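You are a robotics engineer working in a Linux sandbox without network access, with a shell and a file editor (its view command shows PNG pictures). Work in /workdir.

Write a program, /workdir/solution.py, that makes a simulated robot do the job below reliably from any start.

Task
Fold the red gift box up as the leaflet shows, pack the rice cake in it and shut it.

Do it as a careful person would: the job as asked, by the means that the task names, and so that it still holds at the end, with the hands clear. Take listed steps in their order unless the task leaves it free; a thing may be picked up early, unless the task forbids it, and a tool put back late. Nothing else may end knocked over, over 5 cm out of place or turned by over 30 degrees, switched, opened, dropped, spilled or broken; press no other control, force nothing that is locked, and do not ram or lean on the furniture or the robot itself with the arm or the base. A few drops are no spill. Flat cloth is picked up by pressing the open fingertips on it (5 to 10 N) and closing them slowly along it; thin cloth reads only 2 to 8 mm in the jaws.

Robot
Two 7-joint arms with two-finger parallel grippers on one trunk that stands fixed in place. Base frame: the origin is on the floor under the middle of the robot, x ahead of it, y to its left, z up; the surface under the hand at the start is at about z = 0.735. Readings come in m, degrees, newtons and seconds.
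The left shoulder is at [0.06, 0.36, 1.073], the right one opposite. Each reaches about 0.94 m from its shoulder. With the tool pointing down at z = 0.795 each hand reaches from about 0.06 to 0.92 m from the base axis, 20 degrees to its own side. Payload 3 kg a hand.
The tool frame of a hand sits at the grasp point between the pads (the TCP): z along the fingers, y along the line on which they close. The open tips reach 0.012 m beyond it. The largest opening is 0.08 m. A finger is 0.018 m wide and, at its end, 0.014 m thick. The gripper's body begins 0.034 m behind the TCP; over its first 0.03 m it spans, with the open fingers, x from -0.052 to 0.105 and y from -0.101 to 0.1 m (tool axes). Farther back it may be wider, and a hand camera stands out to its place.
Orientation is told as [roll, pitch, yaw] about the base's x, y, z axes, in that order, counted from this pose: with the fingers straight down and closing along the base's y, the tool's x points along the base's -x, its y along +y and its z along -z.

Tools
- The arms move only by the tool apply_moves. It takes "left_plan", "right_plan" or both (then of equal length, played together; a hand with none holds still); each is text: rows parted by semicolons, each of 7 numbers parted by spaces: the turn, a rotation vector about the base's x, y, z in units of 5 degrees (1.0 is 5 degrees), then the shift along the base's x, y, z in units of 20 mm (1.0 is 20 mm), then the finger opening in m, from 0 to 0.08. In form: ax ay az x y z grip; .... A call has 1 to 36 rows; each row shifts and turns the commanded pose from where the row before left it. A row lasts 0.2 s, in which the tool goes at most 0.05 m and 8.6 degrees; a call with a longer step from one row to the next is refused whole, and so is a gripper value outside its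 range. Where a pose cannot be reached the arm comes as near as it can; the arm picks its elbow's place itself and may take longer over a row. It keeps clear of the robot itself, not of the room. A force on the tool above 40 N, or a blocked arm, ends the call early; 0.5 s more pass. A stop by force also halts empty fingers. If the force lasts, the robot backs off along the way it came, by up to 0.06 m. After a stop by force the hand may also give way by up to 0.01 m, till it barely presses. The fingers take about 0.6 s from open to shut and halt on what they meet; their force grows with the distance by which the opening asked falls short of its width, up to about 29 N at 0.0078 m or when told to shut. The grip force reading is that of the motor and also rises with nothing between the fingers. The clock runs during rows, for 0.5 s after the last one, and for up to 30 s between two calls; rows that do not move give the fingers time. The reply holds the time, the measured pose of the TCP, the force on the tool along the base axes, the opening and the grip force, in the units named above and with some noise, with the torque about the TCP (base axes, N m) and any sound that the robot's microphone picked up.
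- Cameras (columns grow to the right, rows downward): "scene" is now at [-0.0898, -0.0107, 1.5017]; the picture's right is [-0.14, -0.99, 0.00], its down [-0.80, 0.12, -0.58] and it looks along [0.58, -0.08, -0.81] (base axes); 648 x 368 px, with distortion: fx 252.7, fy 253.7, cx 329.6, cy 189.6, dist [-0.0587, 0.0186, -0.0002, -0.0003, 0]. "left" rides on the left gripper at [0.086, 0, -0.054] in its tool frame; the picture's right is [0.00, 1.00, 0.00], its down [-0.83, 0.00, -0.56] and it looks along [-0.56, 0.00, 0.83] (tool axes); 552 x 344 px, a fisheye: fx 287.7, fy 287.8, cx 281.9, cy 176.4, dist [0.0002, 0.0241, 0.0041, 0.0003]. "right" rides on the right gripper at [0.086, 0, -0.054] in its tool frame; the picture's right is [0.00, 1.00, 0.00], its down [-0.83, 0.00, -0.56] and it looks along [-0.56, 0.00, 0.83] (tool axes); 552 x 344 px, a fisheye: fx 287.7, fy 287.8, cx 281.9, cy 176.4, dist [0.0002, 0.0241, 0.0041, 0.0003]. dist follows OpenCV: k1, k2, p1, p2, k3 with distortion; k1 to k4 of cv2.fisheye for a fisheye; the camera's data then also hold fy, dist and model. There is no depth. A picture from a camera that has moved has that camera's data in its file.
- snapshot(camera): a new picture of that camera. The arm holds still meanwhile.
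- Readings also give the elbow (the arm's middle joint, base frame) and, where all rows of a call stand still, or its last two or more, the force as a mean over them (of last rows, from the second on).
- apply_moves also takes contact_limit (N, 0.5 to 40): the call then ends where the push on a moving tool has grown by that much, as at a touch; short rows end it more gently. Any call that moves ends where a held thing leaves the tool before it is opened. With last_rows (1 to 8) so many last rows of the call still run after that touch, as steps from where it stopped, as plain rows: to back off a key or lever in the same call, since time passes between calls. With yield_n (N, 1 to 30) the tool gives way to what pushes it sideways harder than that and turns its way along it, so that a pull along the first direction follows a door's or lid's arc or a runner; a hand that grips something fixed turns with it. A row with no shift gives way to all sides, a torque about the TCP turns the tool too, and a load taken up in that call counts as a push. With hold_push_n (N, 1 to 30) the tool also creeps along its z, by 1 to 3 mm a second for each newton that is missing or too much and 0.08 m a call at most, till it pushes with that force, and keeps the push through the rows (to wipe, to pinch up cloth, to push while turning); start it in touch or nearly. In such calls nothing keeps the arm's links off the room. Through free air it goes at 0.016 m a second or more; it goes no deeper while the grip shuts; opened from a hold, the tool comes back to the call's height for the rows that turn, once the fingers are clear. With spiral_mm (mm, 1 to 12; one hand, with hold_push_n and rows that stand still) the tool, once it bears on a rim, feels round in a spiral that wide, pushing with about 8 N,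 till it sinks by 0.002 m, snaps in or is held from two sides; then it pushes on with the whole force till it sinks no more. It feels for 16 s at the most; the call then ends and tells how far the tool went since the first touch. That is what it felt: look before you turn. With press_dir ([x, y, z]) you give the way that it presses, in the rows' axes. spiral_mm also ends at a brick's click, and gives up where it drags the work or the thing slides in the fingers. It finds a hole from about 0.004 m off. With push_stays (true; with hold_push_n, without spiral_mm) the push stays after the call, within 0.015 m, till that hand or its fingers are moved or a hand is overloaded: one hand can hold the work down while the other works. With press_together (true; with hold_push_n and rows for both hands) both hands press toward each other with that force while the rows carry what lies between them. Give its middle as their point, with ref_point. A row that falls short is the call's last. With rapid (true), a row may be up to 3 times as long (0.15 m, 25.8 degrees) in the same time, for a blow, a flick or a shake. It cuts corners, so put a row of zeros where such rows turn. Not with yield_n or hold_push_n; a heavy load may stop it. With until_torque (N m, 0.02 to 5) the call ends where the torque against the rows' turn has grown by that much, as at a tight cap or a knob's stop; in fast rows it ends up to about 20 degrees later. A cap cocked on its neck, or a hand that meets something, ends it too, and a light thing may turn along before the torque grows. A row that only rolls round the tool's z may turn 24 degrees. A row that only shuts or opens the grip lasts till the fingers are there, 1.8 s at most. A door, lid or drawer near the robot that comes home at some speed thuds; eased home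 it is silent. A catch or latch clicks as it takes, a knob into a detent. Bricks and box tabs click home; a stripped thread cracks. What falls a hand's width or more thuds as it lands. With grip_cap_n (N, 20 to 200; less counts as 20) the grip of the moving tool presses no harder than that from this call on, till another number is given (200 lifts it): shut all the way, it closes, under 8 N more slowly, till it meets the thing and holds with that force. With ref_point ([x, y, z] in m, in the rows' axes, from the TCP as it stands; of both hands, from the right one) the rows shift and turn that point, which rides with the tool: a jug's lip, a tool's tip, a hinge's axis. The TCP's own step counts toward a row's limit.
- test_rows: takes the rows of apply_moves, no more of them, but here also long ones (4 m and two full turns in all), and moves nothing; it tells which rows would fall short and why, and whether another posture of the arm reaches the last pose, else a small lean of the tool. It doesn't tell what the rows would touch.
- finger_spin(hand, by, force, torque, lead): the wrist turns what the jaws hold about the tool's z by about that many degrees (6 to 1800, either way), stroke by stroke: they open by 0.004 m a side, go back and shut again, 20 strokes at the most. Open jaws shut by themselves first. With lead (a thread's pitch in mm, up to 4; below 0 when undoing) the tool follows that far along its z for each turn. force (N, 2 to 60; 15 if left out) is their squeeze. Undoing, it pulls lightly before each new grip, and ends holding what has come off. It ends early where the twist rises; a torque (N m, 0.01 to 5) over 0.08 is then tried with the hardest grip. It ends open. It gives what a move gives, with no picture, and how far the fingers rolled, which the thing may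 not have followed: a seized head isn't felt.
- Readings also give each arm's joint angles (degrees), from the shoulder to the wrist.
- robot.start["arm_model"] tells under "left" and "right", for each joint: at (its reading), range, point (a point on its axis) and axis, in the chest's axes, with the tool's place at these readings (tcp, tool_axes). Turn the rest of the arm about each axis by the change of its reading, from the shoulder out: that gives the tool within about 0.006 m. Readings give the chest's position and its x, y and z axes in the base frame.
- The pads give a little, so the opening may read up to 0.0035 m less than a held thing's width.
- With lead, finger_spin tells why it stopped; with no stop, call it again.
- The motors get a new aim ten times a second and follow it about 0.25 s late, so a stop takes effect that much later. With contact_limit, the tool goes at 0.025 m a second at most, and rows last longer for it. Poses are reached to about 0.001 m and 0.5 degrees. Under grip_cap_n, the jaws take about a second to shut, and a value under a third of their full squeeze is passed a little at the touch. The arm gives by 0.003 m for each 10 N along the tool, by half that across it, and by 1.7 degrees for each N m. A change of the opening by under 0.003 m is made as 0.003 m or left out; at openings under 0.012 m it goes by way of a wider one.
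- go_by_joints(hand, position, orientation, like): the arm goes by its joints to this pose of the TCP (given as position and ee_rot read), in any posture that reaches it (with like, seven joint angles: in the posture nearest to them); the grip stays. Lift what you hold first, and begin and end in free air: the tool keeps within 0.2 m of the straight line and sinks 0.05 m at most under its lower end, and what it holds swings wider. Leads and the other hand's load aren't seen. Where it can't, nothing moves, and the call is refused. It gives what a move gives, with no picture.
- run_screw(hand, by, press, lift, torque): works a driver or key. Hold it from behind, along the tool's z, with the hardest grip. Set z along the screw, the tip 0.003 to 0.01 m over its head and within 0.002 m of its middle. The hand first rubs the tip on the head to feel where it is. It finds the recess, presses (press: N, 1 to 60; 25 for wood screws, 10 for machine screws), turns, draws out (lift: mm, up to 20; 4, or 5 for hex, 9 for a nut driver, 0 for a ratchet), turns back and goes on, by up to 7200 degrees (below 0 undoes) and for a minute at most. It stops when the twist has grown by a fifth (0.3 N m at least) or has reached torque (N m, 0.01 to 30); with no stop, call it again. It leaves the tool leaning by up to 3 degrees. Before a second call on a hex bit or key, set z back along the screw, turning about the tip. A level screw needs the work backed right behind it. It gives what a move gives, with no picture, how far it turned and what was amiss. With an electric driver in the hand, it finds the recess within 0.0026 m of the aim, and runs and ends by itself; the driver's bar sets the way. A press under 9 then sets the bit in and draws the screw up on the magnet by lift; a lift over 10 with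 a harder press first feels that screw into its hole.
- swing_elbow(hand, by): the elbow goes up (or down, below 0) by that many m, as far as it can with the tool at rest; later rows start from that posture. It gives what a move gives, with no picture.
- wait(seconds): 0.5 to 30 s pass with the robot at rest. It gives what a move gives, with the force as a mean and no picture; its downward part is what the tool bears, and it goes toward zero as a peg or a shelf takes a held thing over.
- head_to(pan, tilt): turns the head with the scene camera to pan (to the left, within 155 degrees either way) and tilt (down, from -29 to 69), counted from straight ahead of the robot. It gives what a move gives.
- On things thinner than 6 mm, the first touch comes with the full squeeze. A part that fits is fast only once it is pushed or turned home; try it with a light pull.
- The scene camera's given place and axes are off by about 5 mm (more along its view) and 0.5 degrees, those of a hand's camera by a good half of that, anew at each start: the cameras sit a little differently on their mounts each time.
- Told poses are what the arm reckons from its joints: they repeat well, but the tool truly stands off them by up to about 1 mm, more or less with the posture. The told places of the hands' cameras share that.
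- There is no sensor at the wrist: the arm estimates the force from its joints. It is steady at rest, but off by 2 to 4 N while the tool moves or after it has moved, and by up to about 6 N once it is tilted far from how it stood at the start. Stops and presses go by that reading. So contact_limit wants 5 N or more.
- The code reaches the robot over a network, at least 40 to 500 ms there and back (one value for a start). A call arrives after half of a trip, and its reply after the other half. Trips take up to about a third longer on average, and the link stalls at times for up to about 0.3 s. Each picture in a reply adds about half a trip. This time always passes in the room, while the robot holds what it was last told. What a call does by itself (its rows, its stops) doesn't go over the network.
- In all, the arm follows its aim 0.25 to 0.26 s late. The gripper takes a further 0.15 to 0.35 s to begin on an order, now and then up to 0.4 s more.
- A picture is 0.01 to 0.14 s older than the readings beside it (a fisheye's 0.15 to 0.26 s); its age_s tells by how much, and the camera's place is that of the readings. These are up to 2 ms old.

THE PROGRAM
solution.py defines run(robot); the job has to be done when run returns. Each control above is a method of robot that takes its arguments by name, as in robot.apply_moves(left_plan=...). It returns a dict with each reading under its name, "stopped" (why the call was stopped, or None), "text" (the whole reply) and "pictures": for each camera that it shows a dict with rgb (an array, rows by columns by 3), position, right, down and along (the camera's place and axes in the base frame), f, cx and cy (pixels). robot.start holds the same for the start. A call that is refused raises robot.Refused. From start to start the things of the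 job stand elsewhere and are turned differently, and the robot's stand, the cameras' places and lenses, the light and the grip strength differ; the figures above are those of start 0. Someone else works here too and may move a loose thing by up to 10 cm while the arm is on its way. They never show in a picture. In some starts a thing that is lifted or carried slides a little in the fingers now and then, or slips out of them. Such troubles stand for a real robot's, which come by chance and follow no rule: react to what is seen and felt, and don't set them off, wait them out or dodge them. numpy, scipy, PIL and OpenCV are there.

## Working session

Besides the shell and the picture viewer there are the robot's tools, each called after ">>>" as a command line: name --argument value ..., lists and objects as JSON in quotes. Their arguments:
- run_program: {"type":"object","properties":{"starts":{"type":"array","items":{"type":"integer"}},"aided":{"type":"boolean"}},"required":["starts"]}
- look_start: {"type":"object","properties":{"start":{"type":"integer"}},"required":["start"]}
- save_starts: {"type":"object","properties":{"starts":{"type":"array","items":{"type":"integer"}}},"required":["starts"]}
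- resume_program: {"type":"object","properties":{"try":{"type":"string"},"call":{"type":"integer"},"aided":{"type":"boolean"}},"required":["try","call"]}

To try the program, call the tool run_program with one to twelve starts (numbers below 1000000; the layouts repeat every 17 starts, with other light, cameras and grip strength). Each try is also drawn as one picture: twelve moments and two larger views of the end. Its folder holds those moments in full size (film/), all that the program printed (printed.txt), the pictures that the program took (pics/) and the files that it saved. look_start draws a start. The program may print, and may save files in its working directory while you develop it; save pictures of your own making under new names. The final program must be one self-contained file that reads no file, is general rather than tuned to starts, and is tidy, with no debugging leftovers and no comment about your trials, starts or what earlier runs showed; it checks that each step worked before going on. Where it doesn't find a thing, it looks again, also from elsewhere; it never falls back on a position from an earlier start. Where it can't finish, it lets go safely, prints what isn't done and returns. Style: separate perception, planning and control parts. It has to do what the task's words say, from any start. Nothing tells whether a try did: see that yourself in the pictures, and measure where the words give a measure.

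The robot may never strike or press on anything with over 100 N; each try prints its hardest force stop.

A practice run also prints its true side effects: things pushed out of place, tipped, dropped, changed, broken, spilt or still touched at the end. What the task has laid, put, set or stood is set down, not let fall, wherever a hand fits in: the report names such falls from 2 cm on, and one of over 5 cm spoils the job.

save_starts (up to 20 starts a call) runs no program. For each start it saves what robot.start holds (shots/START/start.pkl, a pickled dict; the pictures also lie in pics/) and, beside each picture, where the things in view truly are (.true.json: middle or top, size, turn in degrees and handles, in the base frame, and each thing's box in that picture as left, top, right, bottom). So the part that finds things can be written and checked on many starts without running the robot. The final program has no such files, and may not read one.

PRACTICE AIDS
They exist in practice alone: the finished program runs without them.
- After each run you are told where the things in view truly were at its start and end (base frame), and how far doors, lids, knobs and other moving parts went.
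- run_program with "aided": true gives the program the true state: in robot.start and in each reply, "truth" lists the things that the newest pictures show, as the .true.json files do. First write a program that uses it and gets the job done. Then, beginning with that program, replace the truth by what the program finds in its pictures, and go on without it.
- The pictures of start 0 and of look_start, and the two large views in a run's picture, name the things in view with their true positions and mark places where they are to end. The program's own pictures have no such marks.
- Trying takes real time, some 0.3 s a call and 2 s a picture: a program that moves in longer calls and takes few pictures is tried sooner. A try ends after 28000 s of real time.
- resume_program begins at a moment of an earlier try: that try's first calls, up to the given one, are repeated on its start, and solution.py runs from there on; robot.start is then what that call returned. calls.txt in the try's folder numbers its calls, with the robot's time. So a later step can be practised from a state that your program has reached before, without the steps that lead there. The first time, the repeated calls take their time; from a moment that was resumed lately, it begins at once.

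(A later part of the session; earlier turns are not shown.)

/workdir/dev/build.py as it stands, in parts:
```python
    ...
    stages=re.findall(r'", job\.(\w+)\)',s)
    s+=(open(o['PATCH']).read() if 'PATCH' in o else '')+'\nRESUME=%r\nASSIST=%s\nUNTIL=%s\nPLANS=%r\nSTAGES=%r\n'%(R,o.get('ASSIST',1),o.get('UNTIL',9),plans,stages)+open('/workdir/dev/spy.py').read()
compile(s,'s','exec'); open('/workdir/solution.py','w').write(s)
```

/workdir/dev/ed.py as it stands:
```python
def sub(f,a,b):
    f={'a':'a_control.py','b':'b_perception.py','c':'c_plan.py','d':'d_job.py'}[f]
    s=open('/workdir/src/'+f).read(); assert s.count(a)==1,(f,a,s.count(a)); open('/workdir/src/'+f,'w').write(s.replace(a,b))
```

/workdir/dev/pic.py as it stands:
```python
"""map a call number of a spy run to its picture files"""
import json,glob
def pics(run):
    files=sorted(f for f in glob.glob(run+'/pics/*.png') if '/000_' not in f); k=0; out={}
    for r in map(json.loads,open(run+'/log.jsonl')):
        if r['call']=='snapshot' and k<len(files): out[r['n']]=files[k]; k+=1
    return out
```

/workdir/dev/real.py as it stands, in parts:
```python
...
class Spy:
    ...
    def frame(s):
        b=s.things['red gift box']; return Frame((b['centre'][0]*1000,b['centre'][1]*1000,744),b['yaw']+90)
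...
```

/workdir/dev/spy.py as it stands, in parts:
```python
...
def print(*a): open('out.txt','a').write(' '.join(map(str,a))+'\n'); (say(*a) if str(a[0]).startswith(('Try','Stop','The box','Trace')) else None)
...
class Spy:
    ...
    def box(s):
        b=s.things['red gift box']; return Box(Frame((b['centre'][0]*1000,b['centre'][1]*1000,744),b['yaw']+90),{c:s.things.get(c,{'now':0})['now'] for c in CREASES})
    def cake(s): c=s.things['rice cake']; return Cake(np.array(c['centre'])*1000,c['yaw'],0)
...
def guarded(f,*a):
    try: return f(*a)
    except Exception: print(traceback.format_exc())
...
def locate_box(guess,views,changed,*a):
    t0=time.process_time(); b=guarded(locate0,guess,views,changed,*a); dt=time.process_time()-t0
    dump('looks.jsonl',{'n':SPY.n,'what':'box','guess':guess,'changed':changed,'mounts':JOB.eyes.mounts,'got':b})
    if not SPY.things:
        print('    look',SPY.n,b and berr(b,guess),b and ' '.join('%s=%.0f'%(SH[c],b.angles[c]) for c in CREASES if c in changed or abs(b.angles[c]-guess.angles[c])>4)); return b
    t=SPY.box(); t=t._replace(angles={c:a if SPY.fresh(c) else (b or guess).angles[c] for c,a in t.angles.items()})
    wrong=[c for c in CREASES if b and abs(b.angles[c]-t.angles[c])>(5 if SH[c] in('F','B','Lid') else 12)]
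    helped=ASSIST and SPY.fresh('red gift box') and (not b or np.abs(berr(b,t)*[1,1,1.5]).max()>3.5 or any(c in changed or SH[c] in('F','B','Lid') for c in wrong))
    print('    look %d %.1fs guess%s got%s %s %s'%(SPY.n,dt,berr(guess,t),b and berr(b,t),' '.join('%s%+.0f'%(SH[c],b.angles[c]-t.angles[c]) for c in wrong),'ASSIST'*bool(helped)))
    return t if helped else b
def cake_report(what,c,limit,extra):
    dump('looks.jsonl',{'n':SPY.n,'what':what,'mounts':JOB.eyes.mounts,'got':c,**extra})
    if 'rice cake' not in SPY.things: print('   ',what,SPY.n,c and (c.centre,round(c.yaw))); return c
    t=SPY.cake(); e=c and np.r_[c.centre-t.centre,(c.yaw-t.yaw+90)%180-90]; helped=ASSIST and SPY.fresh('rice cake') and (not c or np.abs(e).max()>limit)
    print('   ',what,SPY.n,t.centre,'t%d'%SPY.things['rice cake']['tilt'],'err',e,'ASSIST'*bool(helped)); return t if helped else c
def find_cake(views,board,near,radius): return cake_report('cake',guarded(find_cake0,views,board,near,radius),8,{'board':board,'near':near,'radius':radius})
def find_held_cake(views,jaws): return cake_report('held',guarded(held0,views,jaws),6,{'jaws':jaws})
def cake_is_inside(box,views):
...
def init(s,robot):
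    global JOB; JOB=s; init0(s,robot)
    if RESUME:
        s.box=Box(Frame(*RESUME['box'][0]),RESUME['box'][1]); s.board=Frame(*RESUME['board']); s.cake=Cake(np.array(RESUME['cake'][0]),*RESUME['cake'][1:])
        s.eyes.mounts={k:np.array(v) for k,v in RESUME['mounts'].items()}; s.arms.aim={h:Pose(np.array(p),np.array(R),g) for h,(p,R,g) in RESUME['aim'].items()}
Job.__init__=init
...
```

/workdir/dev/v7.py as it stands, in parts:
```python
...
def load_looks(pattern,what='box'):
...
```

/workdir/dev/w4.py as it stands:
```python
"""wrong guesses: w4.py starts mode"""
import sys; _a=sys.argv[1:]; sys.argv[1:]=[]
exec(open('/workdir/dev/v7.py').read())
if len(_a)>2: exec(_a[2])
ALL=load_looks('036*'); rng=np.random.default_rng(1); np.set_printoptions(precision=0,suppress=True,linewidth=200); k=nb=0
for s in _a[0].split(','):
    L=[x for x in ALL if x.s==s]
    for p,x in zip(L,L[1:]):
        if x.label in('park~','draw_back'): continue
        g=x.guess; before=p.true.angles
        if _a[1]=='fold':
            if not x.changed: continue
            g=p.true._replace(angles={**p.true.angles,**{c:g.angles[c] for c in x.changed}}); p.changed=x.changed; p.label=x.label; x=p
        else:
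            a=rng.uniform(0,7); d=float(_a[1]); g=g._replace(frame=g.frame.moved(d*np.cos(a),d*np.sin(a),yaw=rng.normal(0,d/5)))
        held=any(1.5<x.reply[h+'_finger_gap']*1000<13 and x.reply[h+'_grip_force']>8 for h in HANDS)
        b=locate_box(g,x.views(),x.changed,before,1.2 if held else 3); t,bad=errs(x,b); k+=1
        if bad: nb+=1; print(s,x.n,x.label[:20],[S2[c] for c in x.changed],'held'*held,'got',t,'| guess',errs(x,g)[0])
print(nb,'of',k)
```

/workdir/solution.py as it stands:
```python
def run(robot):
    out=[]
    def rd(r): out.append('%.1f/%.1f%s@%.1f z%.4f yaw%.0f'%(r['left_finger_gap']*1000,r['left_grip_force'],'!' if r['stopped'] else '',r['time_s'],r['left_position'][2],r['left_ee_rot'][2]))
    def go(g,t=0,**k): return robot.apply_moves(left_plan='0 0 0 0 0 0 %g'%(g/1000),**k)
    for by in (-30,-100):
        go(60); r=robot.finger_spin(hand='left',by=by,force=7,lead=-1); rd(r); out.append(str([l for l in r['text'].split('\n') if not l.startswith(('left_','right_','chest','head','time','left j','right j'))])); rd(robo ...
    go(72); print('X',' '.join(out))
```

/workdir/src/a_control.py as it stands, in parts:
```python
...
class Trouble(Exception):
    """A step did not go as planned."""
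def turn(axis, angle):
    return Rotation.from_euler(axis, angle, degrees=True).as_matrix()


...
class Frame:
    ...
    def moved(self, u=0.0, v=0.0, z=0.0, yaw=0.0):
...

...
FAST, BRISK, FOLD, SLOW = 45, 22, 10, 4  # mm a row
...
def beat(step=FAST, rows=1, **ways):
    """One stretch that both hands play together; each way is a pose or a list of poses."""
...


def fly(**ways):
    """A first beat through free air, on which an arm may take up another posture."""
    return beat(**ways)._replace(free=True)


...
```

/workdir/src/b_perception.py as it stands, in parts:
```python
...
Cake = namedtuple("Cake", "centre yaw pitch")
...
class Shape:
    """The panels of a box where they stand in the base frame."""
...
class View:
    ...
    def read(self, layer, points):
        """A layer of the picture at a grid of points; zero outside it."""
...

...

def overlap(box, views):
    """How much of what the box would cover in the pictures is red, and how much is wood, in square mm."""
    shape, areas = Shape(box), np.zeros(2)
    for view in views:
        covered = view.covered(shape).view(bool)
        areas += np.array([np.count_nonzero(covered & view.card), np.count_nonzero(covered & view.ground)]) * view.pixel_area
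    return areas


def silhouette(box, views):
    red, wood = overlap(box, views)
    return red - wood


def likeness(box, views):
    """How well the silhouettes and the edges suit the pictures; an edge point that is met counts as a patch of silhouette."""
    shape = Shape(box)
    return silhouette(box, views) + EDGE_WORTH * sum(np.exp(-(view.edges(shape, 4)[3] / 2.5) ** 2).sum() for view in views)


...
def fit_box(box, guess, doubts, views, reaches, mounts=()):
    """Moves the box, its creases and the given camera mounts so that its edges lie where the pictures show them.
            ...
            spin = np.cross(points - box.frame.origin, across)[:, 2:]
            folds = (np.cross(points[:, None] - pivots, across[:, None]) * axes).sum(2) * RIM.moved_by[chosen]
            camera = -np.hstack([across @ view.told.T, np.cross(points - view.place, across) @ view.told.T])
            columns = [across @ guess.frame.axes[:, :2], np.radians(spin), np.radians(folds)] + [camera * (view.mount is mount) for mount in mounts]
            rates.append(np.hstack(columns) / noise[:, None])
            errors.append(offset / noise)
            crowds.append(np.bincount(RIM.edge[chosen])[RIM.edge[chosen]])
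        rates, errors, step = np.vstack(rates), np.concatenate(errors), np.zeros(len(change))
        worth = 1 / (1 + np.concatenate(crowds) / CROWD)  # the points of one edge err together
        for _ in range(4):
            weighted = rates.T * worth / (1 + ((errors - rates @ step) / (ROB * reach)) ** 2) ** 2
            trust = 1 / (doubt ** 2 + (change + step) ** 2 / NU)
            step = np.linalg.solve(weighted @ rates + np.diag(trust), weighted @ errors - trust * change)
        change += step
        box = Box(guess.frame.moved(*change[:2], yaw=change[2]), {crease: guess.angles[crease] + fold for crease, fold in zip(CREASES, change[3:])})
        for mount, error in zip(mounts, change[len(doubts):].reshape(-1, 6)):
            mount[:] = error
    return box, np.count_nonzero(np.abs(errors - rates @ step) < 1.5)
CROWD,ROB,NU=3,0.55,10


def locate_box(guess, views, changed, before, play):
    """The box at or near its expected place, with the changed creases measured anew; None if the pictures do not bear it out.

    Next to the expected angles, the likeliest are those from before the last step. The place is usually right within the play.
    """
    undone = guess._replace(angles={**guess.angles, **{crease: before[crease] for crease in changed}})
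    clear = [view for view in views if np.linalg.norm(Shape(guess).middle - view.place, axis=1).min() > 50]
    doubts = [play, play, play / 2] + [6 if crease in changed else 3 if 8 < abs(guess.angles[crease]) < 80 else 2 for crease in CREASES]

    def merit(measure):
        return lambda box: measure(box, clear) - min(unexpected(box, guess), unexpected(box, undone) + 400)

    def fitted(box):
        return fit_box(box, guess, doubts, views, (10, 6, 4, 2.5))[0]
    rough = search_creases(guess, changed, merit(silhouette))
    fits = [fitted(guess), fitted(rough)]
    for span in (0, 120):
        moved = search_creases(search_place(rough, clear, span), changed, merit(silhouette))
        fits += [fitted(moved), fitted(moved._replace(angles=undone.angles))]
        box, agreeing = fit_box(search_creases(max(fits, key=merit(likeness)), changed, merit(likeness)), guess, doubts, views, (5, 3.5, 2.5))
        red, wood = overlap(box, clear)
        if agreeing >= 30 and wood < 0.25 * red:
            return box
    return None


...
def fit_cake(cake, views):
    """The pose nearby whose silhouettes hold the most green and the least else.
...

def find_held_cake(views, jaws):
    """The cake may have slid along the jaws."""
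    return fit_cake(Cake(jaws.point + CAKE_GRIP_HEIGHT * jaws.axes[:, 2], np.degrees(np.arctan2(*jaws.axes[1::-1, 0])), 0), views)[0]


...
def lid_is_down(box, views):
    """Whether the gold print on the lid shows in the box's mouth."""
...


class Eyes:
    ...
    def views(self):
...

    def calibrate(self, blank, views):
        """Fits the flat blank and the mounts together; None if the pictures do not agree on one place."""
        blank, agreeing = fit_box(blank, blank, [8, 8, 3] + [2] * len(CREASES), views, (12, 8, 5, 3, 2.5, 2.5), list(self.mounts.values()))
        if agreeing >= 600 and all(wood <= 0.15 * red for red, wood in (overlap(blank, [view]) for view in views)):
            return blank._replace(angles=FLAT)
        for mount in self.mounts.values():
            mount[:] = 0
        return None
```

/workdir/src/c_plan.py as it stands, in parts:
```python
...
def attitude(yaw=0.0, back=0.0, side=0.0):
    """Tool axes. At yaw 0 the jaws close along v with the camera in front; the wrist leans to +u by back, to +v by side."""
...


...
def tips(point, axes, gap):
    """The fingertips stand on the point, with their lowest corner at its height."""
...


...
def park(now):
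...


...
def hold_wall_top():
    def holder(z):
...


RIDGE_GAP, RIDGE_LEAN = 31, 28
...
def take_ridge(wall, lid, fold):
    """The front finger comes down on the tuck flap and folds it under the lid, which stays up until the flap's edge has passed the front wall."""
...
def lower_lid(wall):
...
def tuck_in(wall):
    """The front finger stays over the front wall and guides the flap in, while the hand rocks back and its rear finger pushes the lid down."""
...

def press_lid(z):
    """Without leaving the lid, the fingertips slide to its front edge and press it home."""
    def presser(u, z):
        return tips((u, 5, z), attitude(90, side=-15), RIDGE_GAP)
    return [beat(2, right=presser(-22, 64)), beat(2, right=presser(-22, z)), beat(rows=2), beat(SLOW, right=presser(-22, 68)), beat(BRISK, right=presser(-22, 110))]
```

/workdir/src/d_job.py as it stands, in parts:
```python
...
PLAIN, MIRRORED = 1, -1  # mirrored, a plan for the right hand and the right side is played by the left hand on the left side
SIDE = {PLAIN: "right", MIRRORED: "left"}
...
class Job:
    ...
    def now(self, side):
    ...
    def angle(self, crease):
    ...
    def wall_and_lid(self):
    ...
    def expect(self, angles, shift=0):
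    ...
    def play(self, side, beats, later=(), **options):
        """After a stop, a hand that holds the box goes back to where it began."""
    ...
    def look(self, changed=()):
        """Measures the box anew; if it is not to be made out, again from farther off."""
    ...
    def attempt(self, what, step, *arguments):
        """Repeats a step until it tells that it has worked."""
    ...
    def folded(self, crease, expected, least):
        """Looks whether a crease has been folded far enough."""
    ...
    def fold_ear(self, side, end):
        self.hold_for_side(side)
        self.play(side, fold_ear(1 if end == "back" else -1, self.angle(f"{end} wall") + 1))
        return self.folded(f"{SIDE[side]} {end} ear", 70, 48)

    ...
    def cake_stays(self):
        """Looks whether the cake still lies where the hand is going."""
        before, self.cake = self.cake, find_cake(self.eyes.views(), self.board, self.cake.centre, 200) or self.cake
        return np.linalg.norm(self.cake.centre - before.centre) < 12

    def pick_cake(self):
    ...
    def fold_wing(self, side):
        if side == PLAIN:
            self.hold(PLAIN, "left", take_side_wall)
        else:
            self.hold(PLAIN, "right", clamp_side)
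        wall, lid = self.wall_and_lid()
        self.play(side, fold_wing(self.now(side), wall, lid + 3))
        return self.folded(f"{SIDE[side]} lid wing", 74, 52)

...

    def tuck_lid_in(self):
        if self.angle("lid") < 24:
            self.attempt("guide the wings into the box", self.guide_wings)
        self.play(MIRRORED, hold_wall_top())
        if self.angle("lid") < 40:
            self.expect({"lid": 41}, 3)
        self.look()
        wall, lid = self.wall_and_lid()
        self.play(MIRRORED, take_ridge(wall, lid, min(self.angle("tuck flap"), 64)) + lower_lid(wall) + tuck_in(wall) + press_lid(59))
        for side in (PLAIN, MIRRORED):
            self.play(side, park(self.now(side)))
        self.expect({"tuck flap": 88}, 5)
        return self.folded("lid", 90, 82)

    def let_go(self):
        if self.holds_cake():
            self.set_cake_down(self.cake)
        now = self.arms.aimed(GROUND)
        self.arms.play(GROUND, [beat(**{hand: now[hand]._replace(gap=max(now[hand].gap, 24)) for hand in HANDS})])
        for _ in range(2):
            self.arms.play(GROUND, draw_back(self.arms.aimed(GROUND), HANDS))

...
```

```bash
cd /workdir; export OMP_NUM_THREADS=1 OPENBLAS_NUM_THREADS=1; cat > dev/w5.py <<'E'
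import sys; _a=sys.argv[1:]; sys.argv[1:]=[]
exec(open('/workdir/dev/v7.py').read())
np.set_printoptions(precision=2,suppress=True,linewidth=200); R=[]
for x in load_looks('036*'):
    if x.s in('0','7','15'): continue
    V=x.views(); clear=[v for v in V if np.linalg.norm(Shape(x.true).middle-v.place,axis=1).min()>50]; row=[]
    for b in(x.true._replace(frame=x.true.frame.moved(1,1)),x.true._replace(frame=x.true.frame.moved(25,-10))):
        o=np.array([overlap(b,[v]) for v in clear]); row+=[o[:,1].sum()/o[:,0].sum(),np.median(o[:,1]/(o[:,0]+500)),fit_box(b,b,[.01]*19,V,(2.5,))[1]]
    R.append(row+[len(clear)])
    if row[0]>.15 or row[1]>.15 or row[2]<60: print(x.s,x.n,x.label,np.array(row),len(clear))
print(np.percentile(R,[0,5,50,95,100],axis=0))
E
python3 dev/w5.py
```

```text
10 50 fold_front_wall [ 0.05  0.08 57.    0.07  0.05  4.  ] 3
10 208 take_wings+wings_in+crease_lid [  0.17   0.15 132.     0.56   0.53  28.  ] 3
10 217 park~ [  0.19   0.16 163.     0.48   0.45  28.  ] 3
10 225 park~ [  0.17   0.16 206.     0.46   0.49  35.  ] 3
11 164 set_lid~ [  0.19   0.15 166.     0.21   0.28  22.  ] 2
11 199 leave_side~ [  0.2    0.13 219.     0.32   0.37  46.  ] 3
11 204 take_wings+wings_in+crease_lid [  0.17   0.11 168.     0.53   0.5   31.  ] 3
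11 213 park~ [  0.15   0.14 179.     0.42   0.48  41.  ] 3
12 171 set_lid~ [  0.15   0.12 126.     0.17   0.24  18.  ] 2
12 191 leave_side~ [  0.16   0.11 160.     0.26   0.34  35.  ] 3
12 205 park~ [  0.16   0.07 142.     0.42   0.41  24.  ] 3
12 213 park~ [  0.17   0.12 210.     0.43   0.39  34.  ] 3
13 167 set_lid~ [  0.16   0.14 129.     0.21   0.28  34.  ] 2
13 195 leave_side~ [  0.17   0.12 203.     0.29   0.37  38.  ] 3
13 201 take_wings+wings_in+crease_lid [  0.18   0.14 150.     0.75   0.8   36.  ] 3
13 214 park~ [  0.16   0.12 234.     0.43   0.42  32.  ] 3
14 40 carry [ 0.01  0.01 36.    0.1   0.1   7.  ] 2
14 48 fold_ear [ 0.02  0.02 55.    0.05  0.05  7.  ] 2
2 44 carry [ 0.02  0.02 46.    0.1   0.1  11.  ] 2
2 52 fold_ear [ 0.03  0.03 43.    0.05  0.04  8.  ] 2
2 165 set_lid~ [  0.17   0.14 145.     0.21   0.27  29.  ] 2
2 181 fold_wing [  0.15   0.14 150.     0.26   0.27  29.  ] 3
2 186 leave_side~ [  0.19   0.11 177.     0.33   0.37  41.  ] 3
2 191 take_wings+wings_in+crease_lid [  0.19   0.13 157.     0.57   0.53  24.  ] 3
2 200 park~ [  0.23   0.18 168.     0.51   0.48  30.  ] 3
4 166 set_lid~ [  0.2    0.17 183.     0.28   0.31  22.  ] 2
4 186 leave_side~ [  0.22   0.13 235.     0.35   0.35  34.  ] 3
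4 191 take_wings+wings_in+crease_lid [  0.17   0.12 154.     0.5    0.48  21.  ] 3
6 165 set_lid~ [  0.18   0.15 174.     0.23   0.28  30.  ] 2
6 187 fold_wing [  0.18   0.13 126.     0.32   0.38  31.  ] 3
6 192 leave_side~ [  0.22   0.12 224.     0.37   0.36  36.  ] 3
6 197 take_wings+wings_in+crease_lid [  0.15   0.09 174.     0.53   0.5   28.  ] 3
6 206 park~ [  0.16   0.14 230.     0.42   0.43  40.  ] 3
9 166 set_lid~ [  0.15   0.14 196.     0.18   0.27  29.  ] 2
9 183 fold_wing [  0.16   0.12 134.     0.27   0.29  36.  ] 3
9 188 leave_side~ [  0.22   0.13 207.     0.35   0.37  48.  ] 3
9 193 take_wings+wings_in+crease_lid [  0.16   0.12 165.     0.52   0.49  38.  ] 3
9 202 park~ [  0.18   0.17 189.     0.43   0.48  29.  ] 3
[[  0.01   0.01  36.     0.03   0.03   0.     2.  ]
 [  0.02   0.02  88.     0.06   0.05   1.     2.  ]
 [  0.06   0.05 167.     0.12   0.13  17.     3.  ]
 [  0.18   0.14 278.     0.52   0.49  40.     3.  ]
 [  0.23   0.18 504.     0.75   0.8   52.     3.  ]]
```

```bash
cd /workdir; export OMP_NUM_THREADS=1 OPENBLAS_NUM_THREADS=1; cat > /tmp/e.py <<'E'
exec(open('/workdir/dev/ed.py').read())
s=open('src/b_perception.py').read()
a=s.index('def overlap'); b=s.index('def likeness')
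s=s[:a]+'''def overlap(box, views):
    """For each picture, how much of what the box would cover is red and how much is wood, in square mm."""
    shape, areas = Shape(box), []
    for view in views:
        covered = view.covered(shape).view(bool)
        areas.append([np.count_nonzero(covered & layer) * view.pixel_area for layer in (view.card, view.ground)])
    return np.transpose(areas)


def silhouette(box, views):
    red, wood = overlap(box, views)
    return (red - wood).sum()


'''+s[b:]
s=s.replace("if agreeing >= 30 and wood < 0.25 * red:","if agreeing >= 25 and np.median(wood / (red + 500)) < 0.3:")
s=s.replace("""        if agreeing >= 600 and all(wood <= 0.15 * red for red, wood in (overlap(blank, [view]) for view in views)):""","""        red, wood = overlap(blank, views)
        if agreeing >= 600 and (wood <= 0.15 * red).all():""")
s=s.replace("\nCROWD,ROB,NU=3,0.55,10","").replace("/ CROWD)","/ 3)").replace("(ROB * reach)","(0.55 * reach)").replace("** 2 / NU)","** 2 / 10)")
open('src/b_perception.py','w').write(s)
sub('d','''    def tuck_lid_in(self):
        if self.angle("lid") < 24:
            self.attempt("guide the wings into the box", self.guide_wings)
        self.play(MIRRORED, hold_wall_top())
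        if self.angle("lid") < 40:
            self.expect({"lid": 41}, 3)
        self.look()
        wall, lid = self.wall_and_lid()
        self.play(MIRRORED, take_ridge(wall, lid, min(self.angle("tuck flap"), 64)) + lower_lid(wall) + tuck_in(wall) + press_lid(59))
        for side in (PLAIN, MIRRORED):
            self.play(side, park(self.now(side)))
        self.expect({"tuck flap": 88}, 5)
        return self.folded("lid", 90, 82)
''','''    def tuck_lid_in(self):
        if self.angle("lid") < 24:
            self.attempt("guide the wings into the box", self.guide_wings)
        self.play(MIRRORED, hold_wall_top())
        if self.angle("lid") < 40:
            self.expect({"lid": 41}, 3)
        self.look()
        wall, lid = self.wall_and_lid()
        if self.angle("lid") < 70:
            self.play(MIRRORED, take_ridge(wall, lid, min(self.angle("tuck flap"), 64)) + lower_lid(wall) + tuck_in(wall) + press_lid())
        else:
            self.play(MIRRORED, reach_over_lid() + press_lid())
        for side in (PLAIN, MIRRORED):
            self.play(side, park(self.now(side)))
        self.expect({"tuck flap": 88}, 5)
        level = self.folded("lid", 90, 82)
        if lid_is_down(self.box, self.eyes.views()):
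            return level
        self.expect({"lid": 46, "tuck flap": 48})
        return False
''')
sub('c','''def press_lid(z):
    """Without leaving the lid, the fingertips slide to its front edge and press it home."""
    def presser(u, z):
        return tips((u, 5, z), attitude(90, side=-15), RIDGE_GAP)
    return [beat(2, right=presser(-22, 64)), beat(2, right=presser(-22, z)), beat(rows=2), beat(SLOW, right=presser(-22, 68)), beat(BRISK, right=presser(-22, 110))]''','''def lid_presser(z):
    return tips((-22, 5, z), attitude(90, side=-15), RIDGE_GAP)


def reach_over_lid():
    return [fly(right=lid_presser(130)), beat(FOLD, right=lid_presser(80))]


def press_lid():
    """Without leaving the lid, the fingertips slide to its front edge and press it home."""
    return [beat(2, right=lid_presser(64)), beat(2, right=lid_presser(59)), beat(rows=2), beat(SLOW, right=lid_presser(68)), beat(BRISK, right=lid_presser(110))]''')
sub('d','''        return self.folded(f"{SIDE[side]} {end} ear", 70, 48)''','''        self.expect({"back wall": min(self.angle("back wall"), 53)})
        return self.folded(f"{SIDE[side]} {end} ear", 70, 48)''')
sub('d','''        return self.folded(f"{SIDE[side]} lid wing", 74, 52)''','''        self.expect({"lid": self.angle("lid") - 7 * (side == PLAIN)})
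        return self.folded(f"{SIDE[side]} lid wing", 74, 52)''')
E
python3 /tmp/e.py; cat > dev/w6.py <<'E'
import sys; _a=sys.argv[1:]; sys.argv[1:]=[]
exec(open('/workdir/dev/v7.py').read())
np.set_printoptions(precision=0,suppress=True,linewidth=200); prev=None
for x in load_looks('036*','cake'):
    c=x.th['rice cake']; t=Cake(np.array(c['centre'])*1000,c['yaw'],0); V=x.views(); got=x.raw['got'] and Cake(np.array(x.raw['got'][0]),*x.raw['got'][1:])
    e=lambda c:c and np.r_[c.centre-t.centre,(c.yaw-t.yaw+90)%180-90]
    if x.raw['radius']==200:
        f,sc=fit_cake(prev,V); print(x.s,x.n,x.label,'before',e(prev),'found',e(got),'local',e(f),'%.0f'%sc,'| off by 30: %.0f'%fit_cake(prev._replace(centre=prev.centre+turn('z',prev.yaw)@(0,45,0)),V)[1])
    prev=got if got and np.abs(e(got)).max()<8 else t
E
python3 dev/w6.py
```

```text
0 23 over_cake before [-1.  0. -0.  0.] found [ 0.  2. -6.  2.] local [-1. -1. -0.  0.] 15991 | off by 30: 15919
0 28 astride_cake before [ 0.  2. -6.  2.] found [-1.  4. -3.  7.] local [-0.  4. -4.  7.] 10821 | off by 30: 10830
10 22 over_cake before [-1.  0.  0.  1.] found [-1.  1.  0.  1.] local [-1.  0.  0.  1.] 15308 | off by 30: 15313
10 27 astride_cake before [-1.  1.  0.  1.] found [-1.  1.  0.  1.] local [-1.  1.  1.  1.] 9468 | off by 30: 9465
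10 159 over_cake before [-1.  0. -0.  1.] found [ 1.  0. -0. -0.] local [ 0.  0. -0. -0.] 7834 | off by 30: 7842
10 164 astride_cake before [ 1.  0. -0. -0.] found [-32.  46.  -2.  70.] local [-0.  0. -0.  3.] 4621 | off by 30: 4582
11 140 over_cake before [-1.  0. -2. -0.] found [-1.  0. -2. -0.] local [-2.  0. -2. -0.] 5622 | off by 30: 5625
11 145 astride_cake before [-1.  0. -2. -0.] found [-3.  0. -0.  0.] local [-3.  0. -2. -0.] 3149 | off by 30: 3141
12 148 over_cake before [ 0. -1. -0. -1.] found [ 1. -1. -0.  0.] local [ 1. -1. -1. -1.] 14687 | off by 30: 14691
12 153 astride_cake before [ 1. -1. -0.  0.] found [ 0.  3. -1.  5.] local [ 0. -1. -0.  0.] 11048 | off by 30: 11052
13 143 over_cake before [-1.  2. -1. -1.] found [-1.  1. -2. -1.] local [-2.  1. -2. -1.] 9912 | off by 30: 9921
13 148 astride_cake before [-1.  1. -2. -1.] found [-2.  0. -0. -2.] local [-2. -1. -0. -3.] 7658 | off by 30: 7656
14 136 over_cake before [-0. -0. -1.  0.] found [-1. -0. -2.  0.] local [-2. -1. -2. -0.] 7885 | off by 30: 7906
14 141 astride_cake before [-1. -0. -2.  0.] found [-1. -0. -0.  3.] local [-1. -0. -2.  2.] 4878 | off by 30: 4896
14 152 over_cake before [ 0.  1. -2.  1.] found [-2.  1. -2.  1.] local [-1.  1. -4.  1.] 5346 | off by 30: -2
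14 157 astride_cake before [-2.  1. -2.  1.] found [-4.  0. -0.  2.] local [-2.  1. -2.  2.] 3669 | off by 30: 3720
14 168 over_cake before [-1.  1. -2. -0.] found [-2.  1. -2.  1.] local [-1.  2. -4.  1.] 5679 | off by 30: 5666
14 173 astride_cake before [-2.  1. -2.  1.] found None local [-2.  1. -4.  1.] 3566 | off by 30: 3587
2 141 over_cake before [ 1. -2. -0. -0.] found [ 1. -2. -0. -0.] local [ 1. -2.  0. -0.] 11110 | off by 30: 11045
2 146 astride_cake before [ 1. -2. -0. -0.] found [ 1. -1.  0.  2.] local [ 1. -1.  0.  2.] 7210 | off by 30: 7145
4 143 over_cake before [ 1. -1. -0.  1.] found [ 2. -1. -0.  1.] local [ 1. -1. -0.  2.] 11285 | off by 30: 11280
4 148 astride_cake before [ 2. -1. -0.  1.] found [ 2. -1. -0.  2.] local [ 2. -1. -0.  2.] 8151 | off by 30: 8154
6 141 over_cake before [ 1. -2. -2. -1.] found [-1. -2. -1.  1.] local [-0. -2. -2.  0.] 8763 | off by 30: 8744
6 146 astride_cake before [-1. -2. -1.  1.] found [-2. -2.  0.  1.] local [-2. -2. -1.  0.] 5737 | off by 30: 5839
7 22 over_cake before [ 1. -3. -0. -1.] found [ 0. -2. -1. -0.] local [ 0. -3. -1.  0.] 15188 | off by 30: 15259
7 27 astride_cake before [ 0. -2. -1. -0.] found [ 0. -3. -0.  1.] local [ 0. -2. -0.  1.] 9940 | off by 30: 9955
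9 142 over_cake before [-1. -2. -2. -1.] found [-2. -3. -2. -2.] local [-2. -3. -3. -1.] 7482 | off by 30: 7436
9 147 astride_cake before [-2. -3. -2. -2.] found [-40.  63.  -0. -20.] local [-4. -4. -2. -4.] 3891 | off by 30: 3867
```

```bash
cd /workdir; export OMP_NUM_THREADS=1 OPENBLAS_NUM_THREADS=1; cat > /tmp/e.py <<'E'
exec(open('/workdir/dev/ed.py').read())
sub('b','''def find_held_cake(views, jaws):''','''def follow_cake(views, board, cake):
    """The cake where it was last seen, or else near by."""
    fitted, score = fit_cake(cake, views)
    return fitted if score > 1500 else find_cake(views, board, cake.centre, 200)


def find_held_cake(views, jaws):''')
sub('d','''        before, self.cake = self.cake, find_cake(self.eyes.views(), self.board, self.cake.centre, 200) or self.cake
        return np.linalg.norm(self.cake.centre - before.centre) < 12
''','''        before, self.cake = self.cake, follow_cake(self.eyes.views(), self.board, self.cake)
        if not self.cake:
            self.cake = before
            raise Trouble("the rice cake is out of sight")
        return np.linalg.norm(self.cake.centre - before.centre) < 12
''')
s=open('dev/spy.py').read()
s=s.replace("def find_held_cake(views,jaws)","follow0,down0=follow_cake,lid_is_down\ndef follow_cake(views,board,cake): return cake_report('follow',guarded(follow0,views,board,cake),8,{'board':board,'before':cake})\ndef lid_is_down(box,views):\n    r=down0(box,views); print('    down',r); return r\ndef find_held_cake(views,jaws)")
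s=s.replace("'changed':changed,'mounts'","'changed':changed,'more':a,'mounts'")
s=s.replace("s.eyes.mounts={k","s.seen=s.box.angles; s.eyes.mounts={k")
open('dev/spy.py','w').write(s)
E
python3 /tmp/e.py; cat dev/job.py
```

```text
"""offline: whole job on my physics model with truth-stubbed eyes.  job.py [-v] start ..."""
exec(open('/workdir/dev/off.py').read())
NOISE=float(os.environ.get('NOISE',0)); VERB='-v' in sys.argv
def tbox():
    r=M.reply(None); A={t['name'][13:]:t['now'] for t in r['truth'] if 'now' in t}; return Box(truth_frame(r),A)
def noisy(b,loose):
    return Box(b.frame.moved(*M.rng.normal(0,NOISE,2),yaw=M.rng.normal(0,NOISE*.35)),{c:a+M.rng.normal(0,NOISE*(1 if c in('back wall','lid') else 2))*(c in loose or 8<abs(a)<80) for c,a in b.angles.items()})
Eyes.views=lambda s:[M.wait(0.1)]
Eyes.calibrate=lambda s,b,v:b
def find_blank(v): return tbox()
def locate_box(g,v,changed):
    b=tbox(); e=g.frame.from_base(b.frame.origin)[:2]
    if VERB: print('      look: off',e,'%.0f'%(b.frame.yaw-g.frame.yaw),' '.join('%s=%.0f(%.0f)'%(SH['red gift box '+c],b.angles[c],g.angles[c]) for c in CREASES if abs(b.angles[c]-g.angles[c])>4))
    return noisy(b,changed)
def find_board(v,f): return f.moved(185)
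def find_cake(v,*a):
    c=[t for t in M.reply(None)['truth'] if t['name']=='rice cake'][0]; return Cake(np.array(c['centre'])*1000+M.rng.normal(0,NOISE,3),c['yaw'],0)
def find_held_cake(v,j): return find_cake(v)
def cake_is_inside(b,v): p=b.frame.from_base(find_cake(v).centre); return abs(p[0])<30 and abs(p[1])<30 and p[2]<30
NAMES=[]
import inspect
src=open('/workdir/src/c_plan.py').read()
def named(n,f):
    def w(*a,**k):
        r=f(*a,**k)
        if isinstance(r,list) and r and isinstance(r[0],Beat): NAMES.append(n)
        return r
    return w
for n in re.findall(r'^def (\w+)',src,re.M): globals()[n]=named(n,globals()[n])
play0=Arms.play
def play(s,f,beats,later=(),**k):
    name='+'.join(NAMES)+('~' if f.side<0 else ''); NAMES.clear(); ACC.clear(); b0=tbox(); err=''
    try: play0(s,f,beats,later,**k)
    except Trouble as e: err=' TROUBLE '+str(e); raise
    finally:
        b=tbox(); fl=' '.join('%s=%.0f'%kv for kv in sorted(ACC.items()) if kv[0][0]=='!' or re.search('cake|leaf|table|core',kv[0]) and kv[1]>0.5 and 'floor' not in kv[0] and not('cake' in name and 'tip' in kv[0] and kv[1]<14))
        if fl or err: FLAGS.append(name+':'+fl+err)
        if VERB: print('%s t=%.0f d%s y%.1f | %s | %s%s'%(name,s.reply['time_s'],b0.frame.from_base(b.frame.origin)[:2],b.frame.yaw-b0.frame.yaw,' '.join('%s=%.0f'%(SH['red gift box '+c],a) for c,a in b.angles.items() if abs(a-b0.angles[c])>1.5),' '.join('%s=%.0f'%kv for kv in sorted(ACC.items()) if kv[0][0] in '!H' or kv[1]>6 and re.search('[LR](tip|sha|bod|bla|cam|sta|l7)|cake',kv[0])),err))
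Arms.play=play
def make(start,**kw):
    global M,ACC,FLAGS
    M=Model(start,**kw); ACC={}; FLAGS=[]
    def wrap(am):
        def w(**k):
            r=am(**k)
            for k,v in M.log.items(): ACC[k]=(min if k[0]=='!' and 'reach' not in k else max)(ACC.get(k,v),v)
            return r
        return w
    M.apply_moves=wrap(M.apply_moves); M.go_by_joints=wrap(M.go_by_joints); M.swing_elbow=wrap(M.swing_elbow); return M
if __name__=='__main__':
  for s in [a for a in sys.argv[1:] if a[0]!='-']:
    run(make(int(s),seed=int(s)+int(os.environ.get('SEED',0)))); b=tbox()
    print('==',s,'t=%.0f'%M.d.time,b.frame.origin[:2],' '.join('%s=%.0f'%(SH['red gift box '+c],a) for c,a in b.angles.items() if c in('lid','tuck flap','back wall','front wall')),FLAGS,flush=True)
```

```bash
cd /workdir; export OMP_NUM_THREADS=1 OPENBLAS_NUM_THREADS=1; sed -i 's/def locate_box(g,v,changed):/def locate_box(g,v,changed,*a):/; s/^def find_held_cake(v,j): return find_cake(v)/def find_held_cake(v,j): return find_cake(v)\nfollow_cake=find_cake\ndef lid_is_down(b,v): return tbox().angles["lid"]>66/' dev/job.py; NOISE=1 python3 dev/job.py 0 1 2 3 4 5 6 7 8 > dev/o1.txt 2>&1 & NOISE=1 python3 dev/job.py 9 10 11 12 13 14 15 16 > dev/o2.txt 2>&1; wait; cat dev/o1.txt dev/o2.txt | cut -c1-330
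```

```text
The box is folded, packed and shut.
== 0 t=343 [ 465. -164.] F=86 B=87 Lid=87 T=90 []
The box is folded, packed and shut.
== 1 t=319 [ 460. -157.] F=86 B=87 Lid=90 T=88 ['lay_cake:B/cake=1', 'park~:B/cake=1', 'set_lid~:B/cake=1', 'fold_wing:B/cake=1']
The box is folded, packed and shut.
== 2 t=323 [ 446. -164.] F=86 B=87 Lid=87 T=90 []
The box is folded, packed and shut.
== 3 t=320 [ 448. -191.] F=86 B=87 Lid=88 T=89 []
The box is folded, packed and shut.
== 4 t=326 [ 450. -236.] F=86 B=87 Lid=90 T=88 []
Trying to fold the right double wall: stopped in row 7: force on the tool passed its limit (left hand).
Trying to fold the right double wall: it has not worked yet.
Trying to fold the right double wall: it has not worked yet.
Stopped: could not fold the right double wall. Not done: inner walls, opening the lid, packing the rice cake, lid wings and tuck flap, shutting the lid.
== 5 t=198 [ 477. -266.] F=88 B=87 Lid=4 T=0 ['leave_side: TROUBLE stopped in row 7: force on the tool passed its limit (left hand)', 'roll_side: TROUBLE stopped in row 4: force on the tool passed its limit (right hand)', 'roll_side: TROUBLE stopped in row 8: force on the tool passed its limit (right hand)']
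The box is folded, packed and shut.
== 6 t=313 [ 458. -196.] F=86 B=87 Lid=89 T=89 []
The box is folded, packed and shut.
== 7 t=337 [550. -37.] F=86 B=87 Lid=87 T=90 []
The box is folded, packed and shut.
== 8 t=319 [ 461. -198.] F=86 B=87 Lid=87 T=90 ['lay_cake:B/cake=1', 'take_lid~:B/cake=1', 'set_lid~:B/cake=1', 'fold_tuck:B/cake=2', 'fold_wing:B/cake=3']
The box is folded, packed and shut.
== 9 t=314 [ 462. -161.] F=86 B=87 Lid=87 T=90 ['fold_ear:!Lblack/Rbody=11']
The box is folded, packed and shut.
== 10 t=341 [ 465. -166.] F=86 B=87 Lid=88 T=89 []
The box is folded, packed and shut.
== 11 t=314 [ 463. -163.] F=86 B=87 Lid=88 T=89 ['set_lid~:B/cake=1']
The box is folded, packed and shut.
== 12 t=316 [ 461. -207.] F=86 B=87 Lid=85 T=91 []
The box is folded, packed and shut.
== 13 t=312 [ 463. -181.] F=86 B=87 Lid=89 T=89 []
The box is folded, packed and shut.
== 14 t=321 [ 438. -155.] F=86 B=87 Lid=89 T=89 []
The box is folded, packed and shut.
== 15 t=315 [ 446. -218.] F=86 B=87 Lid=90 T=88 []
The box is folded, packed and shut.
== 16 t=318 [ 463. -160.] F=86 B=87 Lid=90 T=88 ['fold_ear:!Lblack/Rbody=10', 'lift_cake:Ltip+/core=15 Ltip-/core=15']
```

```bash
cd /workdir; export OMP_NUM_THREADS=1 OPENBLAS_NUM_THREADS=1; NOISE=1 python3 dev/job.py -v 5 2>&1 | sed -n '/^bar_side/,$p' | cut -c1-260 | head -40
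```

```text
bar_side~ t=129 d[13.  0.] y-1.9 | F=83 B=85 Lid=5 lfe=90 lbe=90 lo=91 lt=86 li=3 rfe=75 rbe=78 ro=36 | F/Lshank+=8 Lbody/li=8 Lbody/lt=9 Lid/Rtip+=34 Lid/Rtip-=31 Rtip-/rw=6
let_go_lid~ t=130 d[ 1. -0.] y0.2 | B=81 rfe=76 rbe=74 ro=39 | Lbody/li=8 Lbody/lt=9 Lid/Rtip+=33 Lid/Rtip-=26
park t=135 d[ 1. -0.] y0.2 | B=78 rbe=72 ro=41 | Lbody/li=10 Lbody/lt=13
      look: off [ 2. -1.] -1 B=78(85) rfe=77(72) ro=41(18)
roll_side t=145 d[2. 0.] y0.2 | lo=87 lt=88 rfe=89 rbe=88 ro=88 rt=85 ri=57 | Lbody/li=10 Lbody/lt=13
seat_side t=147 d[ 0. -0.] y-0.1 | rt=79 ri=85 | Lbody/li=10 Lbody/lt=12 Rtip-/ro=6
squeeze_side t=149 d[ 1. 12.] y-0.3 | B=83 lt=94 li=16 ro=86 rt=143 ri=75 | Lbody/li=28 Lbody/lt=18 Rtip+/rfe=51 Rtip-/ri=51 Rtip-/ro=9
press_side+squeeze_side+squeeze_side t=151 d[-0.  0.] y-0.0 |  | F/Lbody=12 Lbody/li=20 Rtip+/rfe=31 Rtip-/ri=40
leave_side t=156 d[  1. -20.] y-0.2 | F=79 B=86 lfe=87 lo=81 lt=85 rt=149 ri=97 | F/Lbody=40 F/Lshank+=12 Lbody/li=18 Rtip+/rfe=34 Rtip-/ri=40 TROUBLE stopped in row 7: force on the tool passed its limit (left hand)
 t=157 d[0. 1.] y0.2 | li=20 ri=100 | F/Lbody=19 Rtip+/rfe=16 Rtip-/ri=13
Trying to fold the right double wall: stopped in row 7: force on the tool passed its limit (left hand).
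draw_back t=158 d[-10.  -4.] y-7.4 | lo=78 lt=88 li=16 ri=104 | F/Lbody=24 Lbody/li=21 Lbody/lt=8 Rtip+/rfe=16 Rtip-/ri=9
      look: off [ -7. -12.] -8 F=81(88) lo=78(89) li=17(4) rt=151(82) ri=104(98)
roll_side t=170 d[0. 5.] y0.0 | F=87 lo=75 rt=150 ri=97 | Lbody/li=20 Lbody/lt=11 Rtip-/ri=37 TROUBLE stopped in row 4: force on the tool passed its limit (right hand)
 t=171 d[0. 0.] y-0.0 | lt=95 li=10 | Lbody/li=15 Rtip-/ri=16
leave_side t=175 d[0. 7.] y0.1 | lo=80 rt=151 ri=104 | Lbody/li=15 Rtip-/ri=21
      look: off [ 1. 12.] 1 F=88(81) lo=79(75) lt=95(89) li=10(14)
Trying to fold the right double wall: it has not worked yet.
roll_side t=189 d[-0.  6.] y0.4 | lo=76 lt=90 li=15 ri=99 | F/Lbody=17 Lbody/li=17 Rtip-/ri=41 TROUBLE stopped in row 8: force on the tool passed its limit (right hand)
 t=190 d[0. 0.] y-0.0 | lt=93 | Lbody/li=12 Rtip-/ri=14
leave_side t=194 d[0. 4.] y0.4 | lo=77 ri=104 | F/Lbody=12 Lbody/li=11 Rtip-/ri=18
      look: off [0. 9.] 0 li=16(7)
Trying to fold the right double wall: it has not worked yet.
Stopped: could not fold the right double wall. Not done: inner walls, opening the lid, packing the rice cake, lid wings and tuck flap, shutting the lid.
 t=195 d[ 0. -0.] y0.0 | F=91 | F/Lbody=15 F/Lshank+=13 Lbody/li=7
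draw_back t=197 d[  36. -109.] y13.4 | F=89 lfe=83 lbe=82 lo=41 lt=48 li=6 | F/Lbody=7
draw_back t=198 d[ 0. -0.] y-0.0 |  | 
== 5 t=198 [ 477. -266.] F=88 B=87 Lid=4 T=0 ['leave_side: TROUBLE stopped in row 7: force on the tool passed its limit (left hand)', 'roll_side: TROUBLE stopped in row 4: force on the tool passed its limit (right hand)', 'roll_side: TROUBLE stopped in row 8: 
```

```bash
cd /workdir
cat dev/build.py; python3 dev/build.py spy ASSIST=0; python3 -c "import ast;ast.parse(open('solution.py').read())"
```

```text
"""build.py: plain solution.py.  build.py spy [ASSIST=0] [UNTIL=stage] [RUN=runs/x STAGE=n] [PATCH=file]: with the logging driver"""
import sys,os,json,re
s=''.join(open('/workdir/src/'+f).read() for f in sorted(os.listdir('/workdir/src')) if f.endswith('.py'))
if len(sys.argv)>1:
    o=dict(a.split('=') for a in sys.argv[2:]); R=None
    if 'RUN' in o: R=[r for r in map(json.loads,open(o['RUN']+'/state.jsonl')) if r['stage']==int(o['STAGE'])][-1]; print('resume at call',R['n'])
    plans=[n for n in re.findall(r'^def (\w+)',open('/workdir/src/c_plan.py').read(),re.M) if n not in('scoop_front_edge',)]
    stages=re.findall(r'", job\.(\w+)\)',s)
    s+=(open(o['PATCH']).read() if 'PATCH' in o else '')+'\nRESUME=%r\nASSIST=%s\nUNTIL=%s\nPLANS=%r\nSTAGES=%r\n'%(R,o.get('ASSIST',1),o.get('UNTIL',9),plans,stages)+open('/workdir/dev/spy.py').read()
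compile(s,'s','exec'); open('/workdir/solution.py','w').write(s)
```

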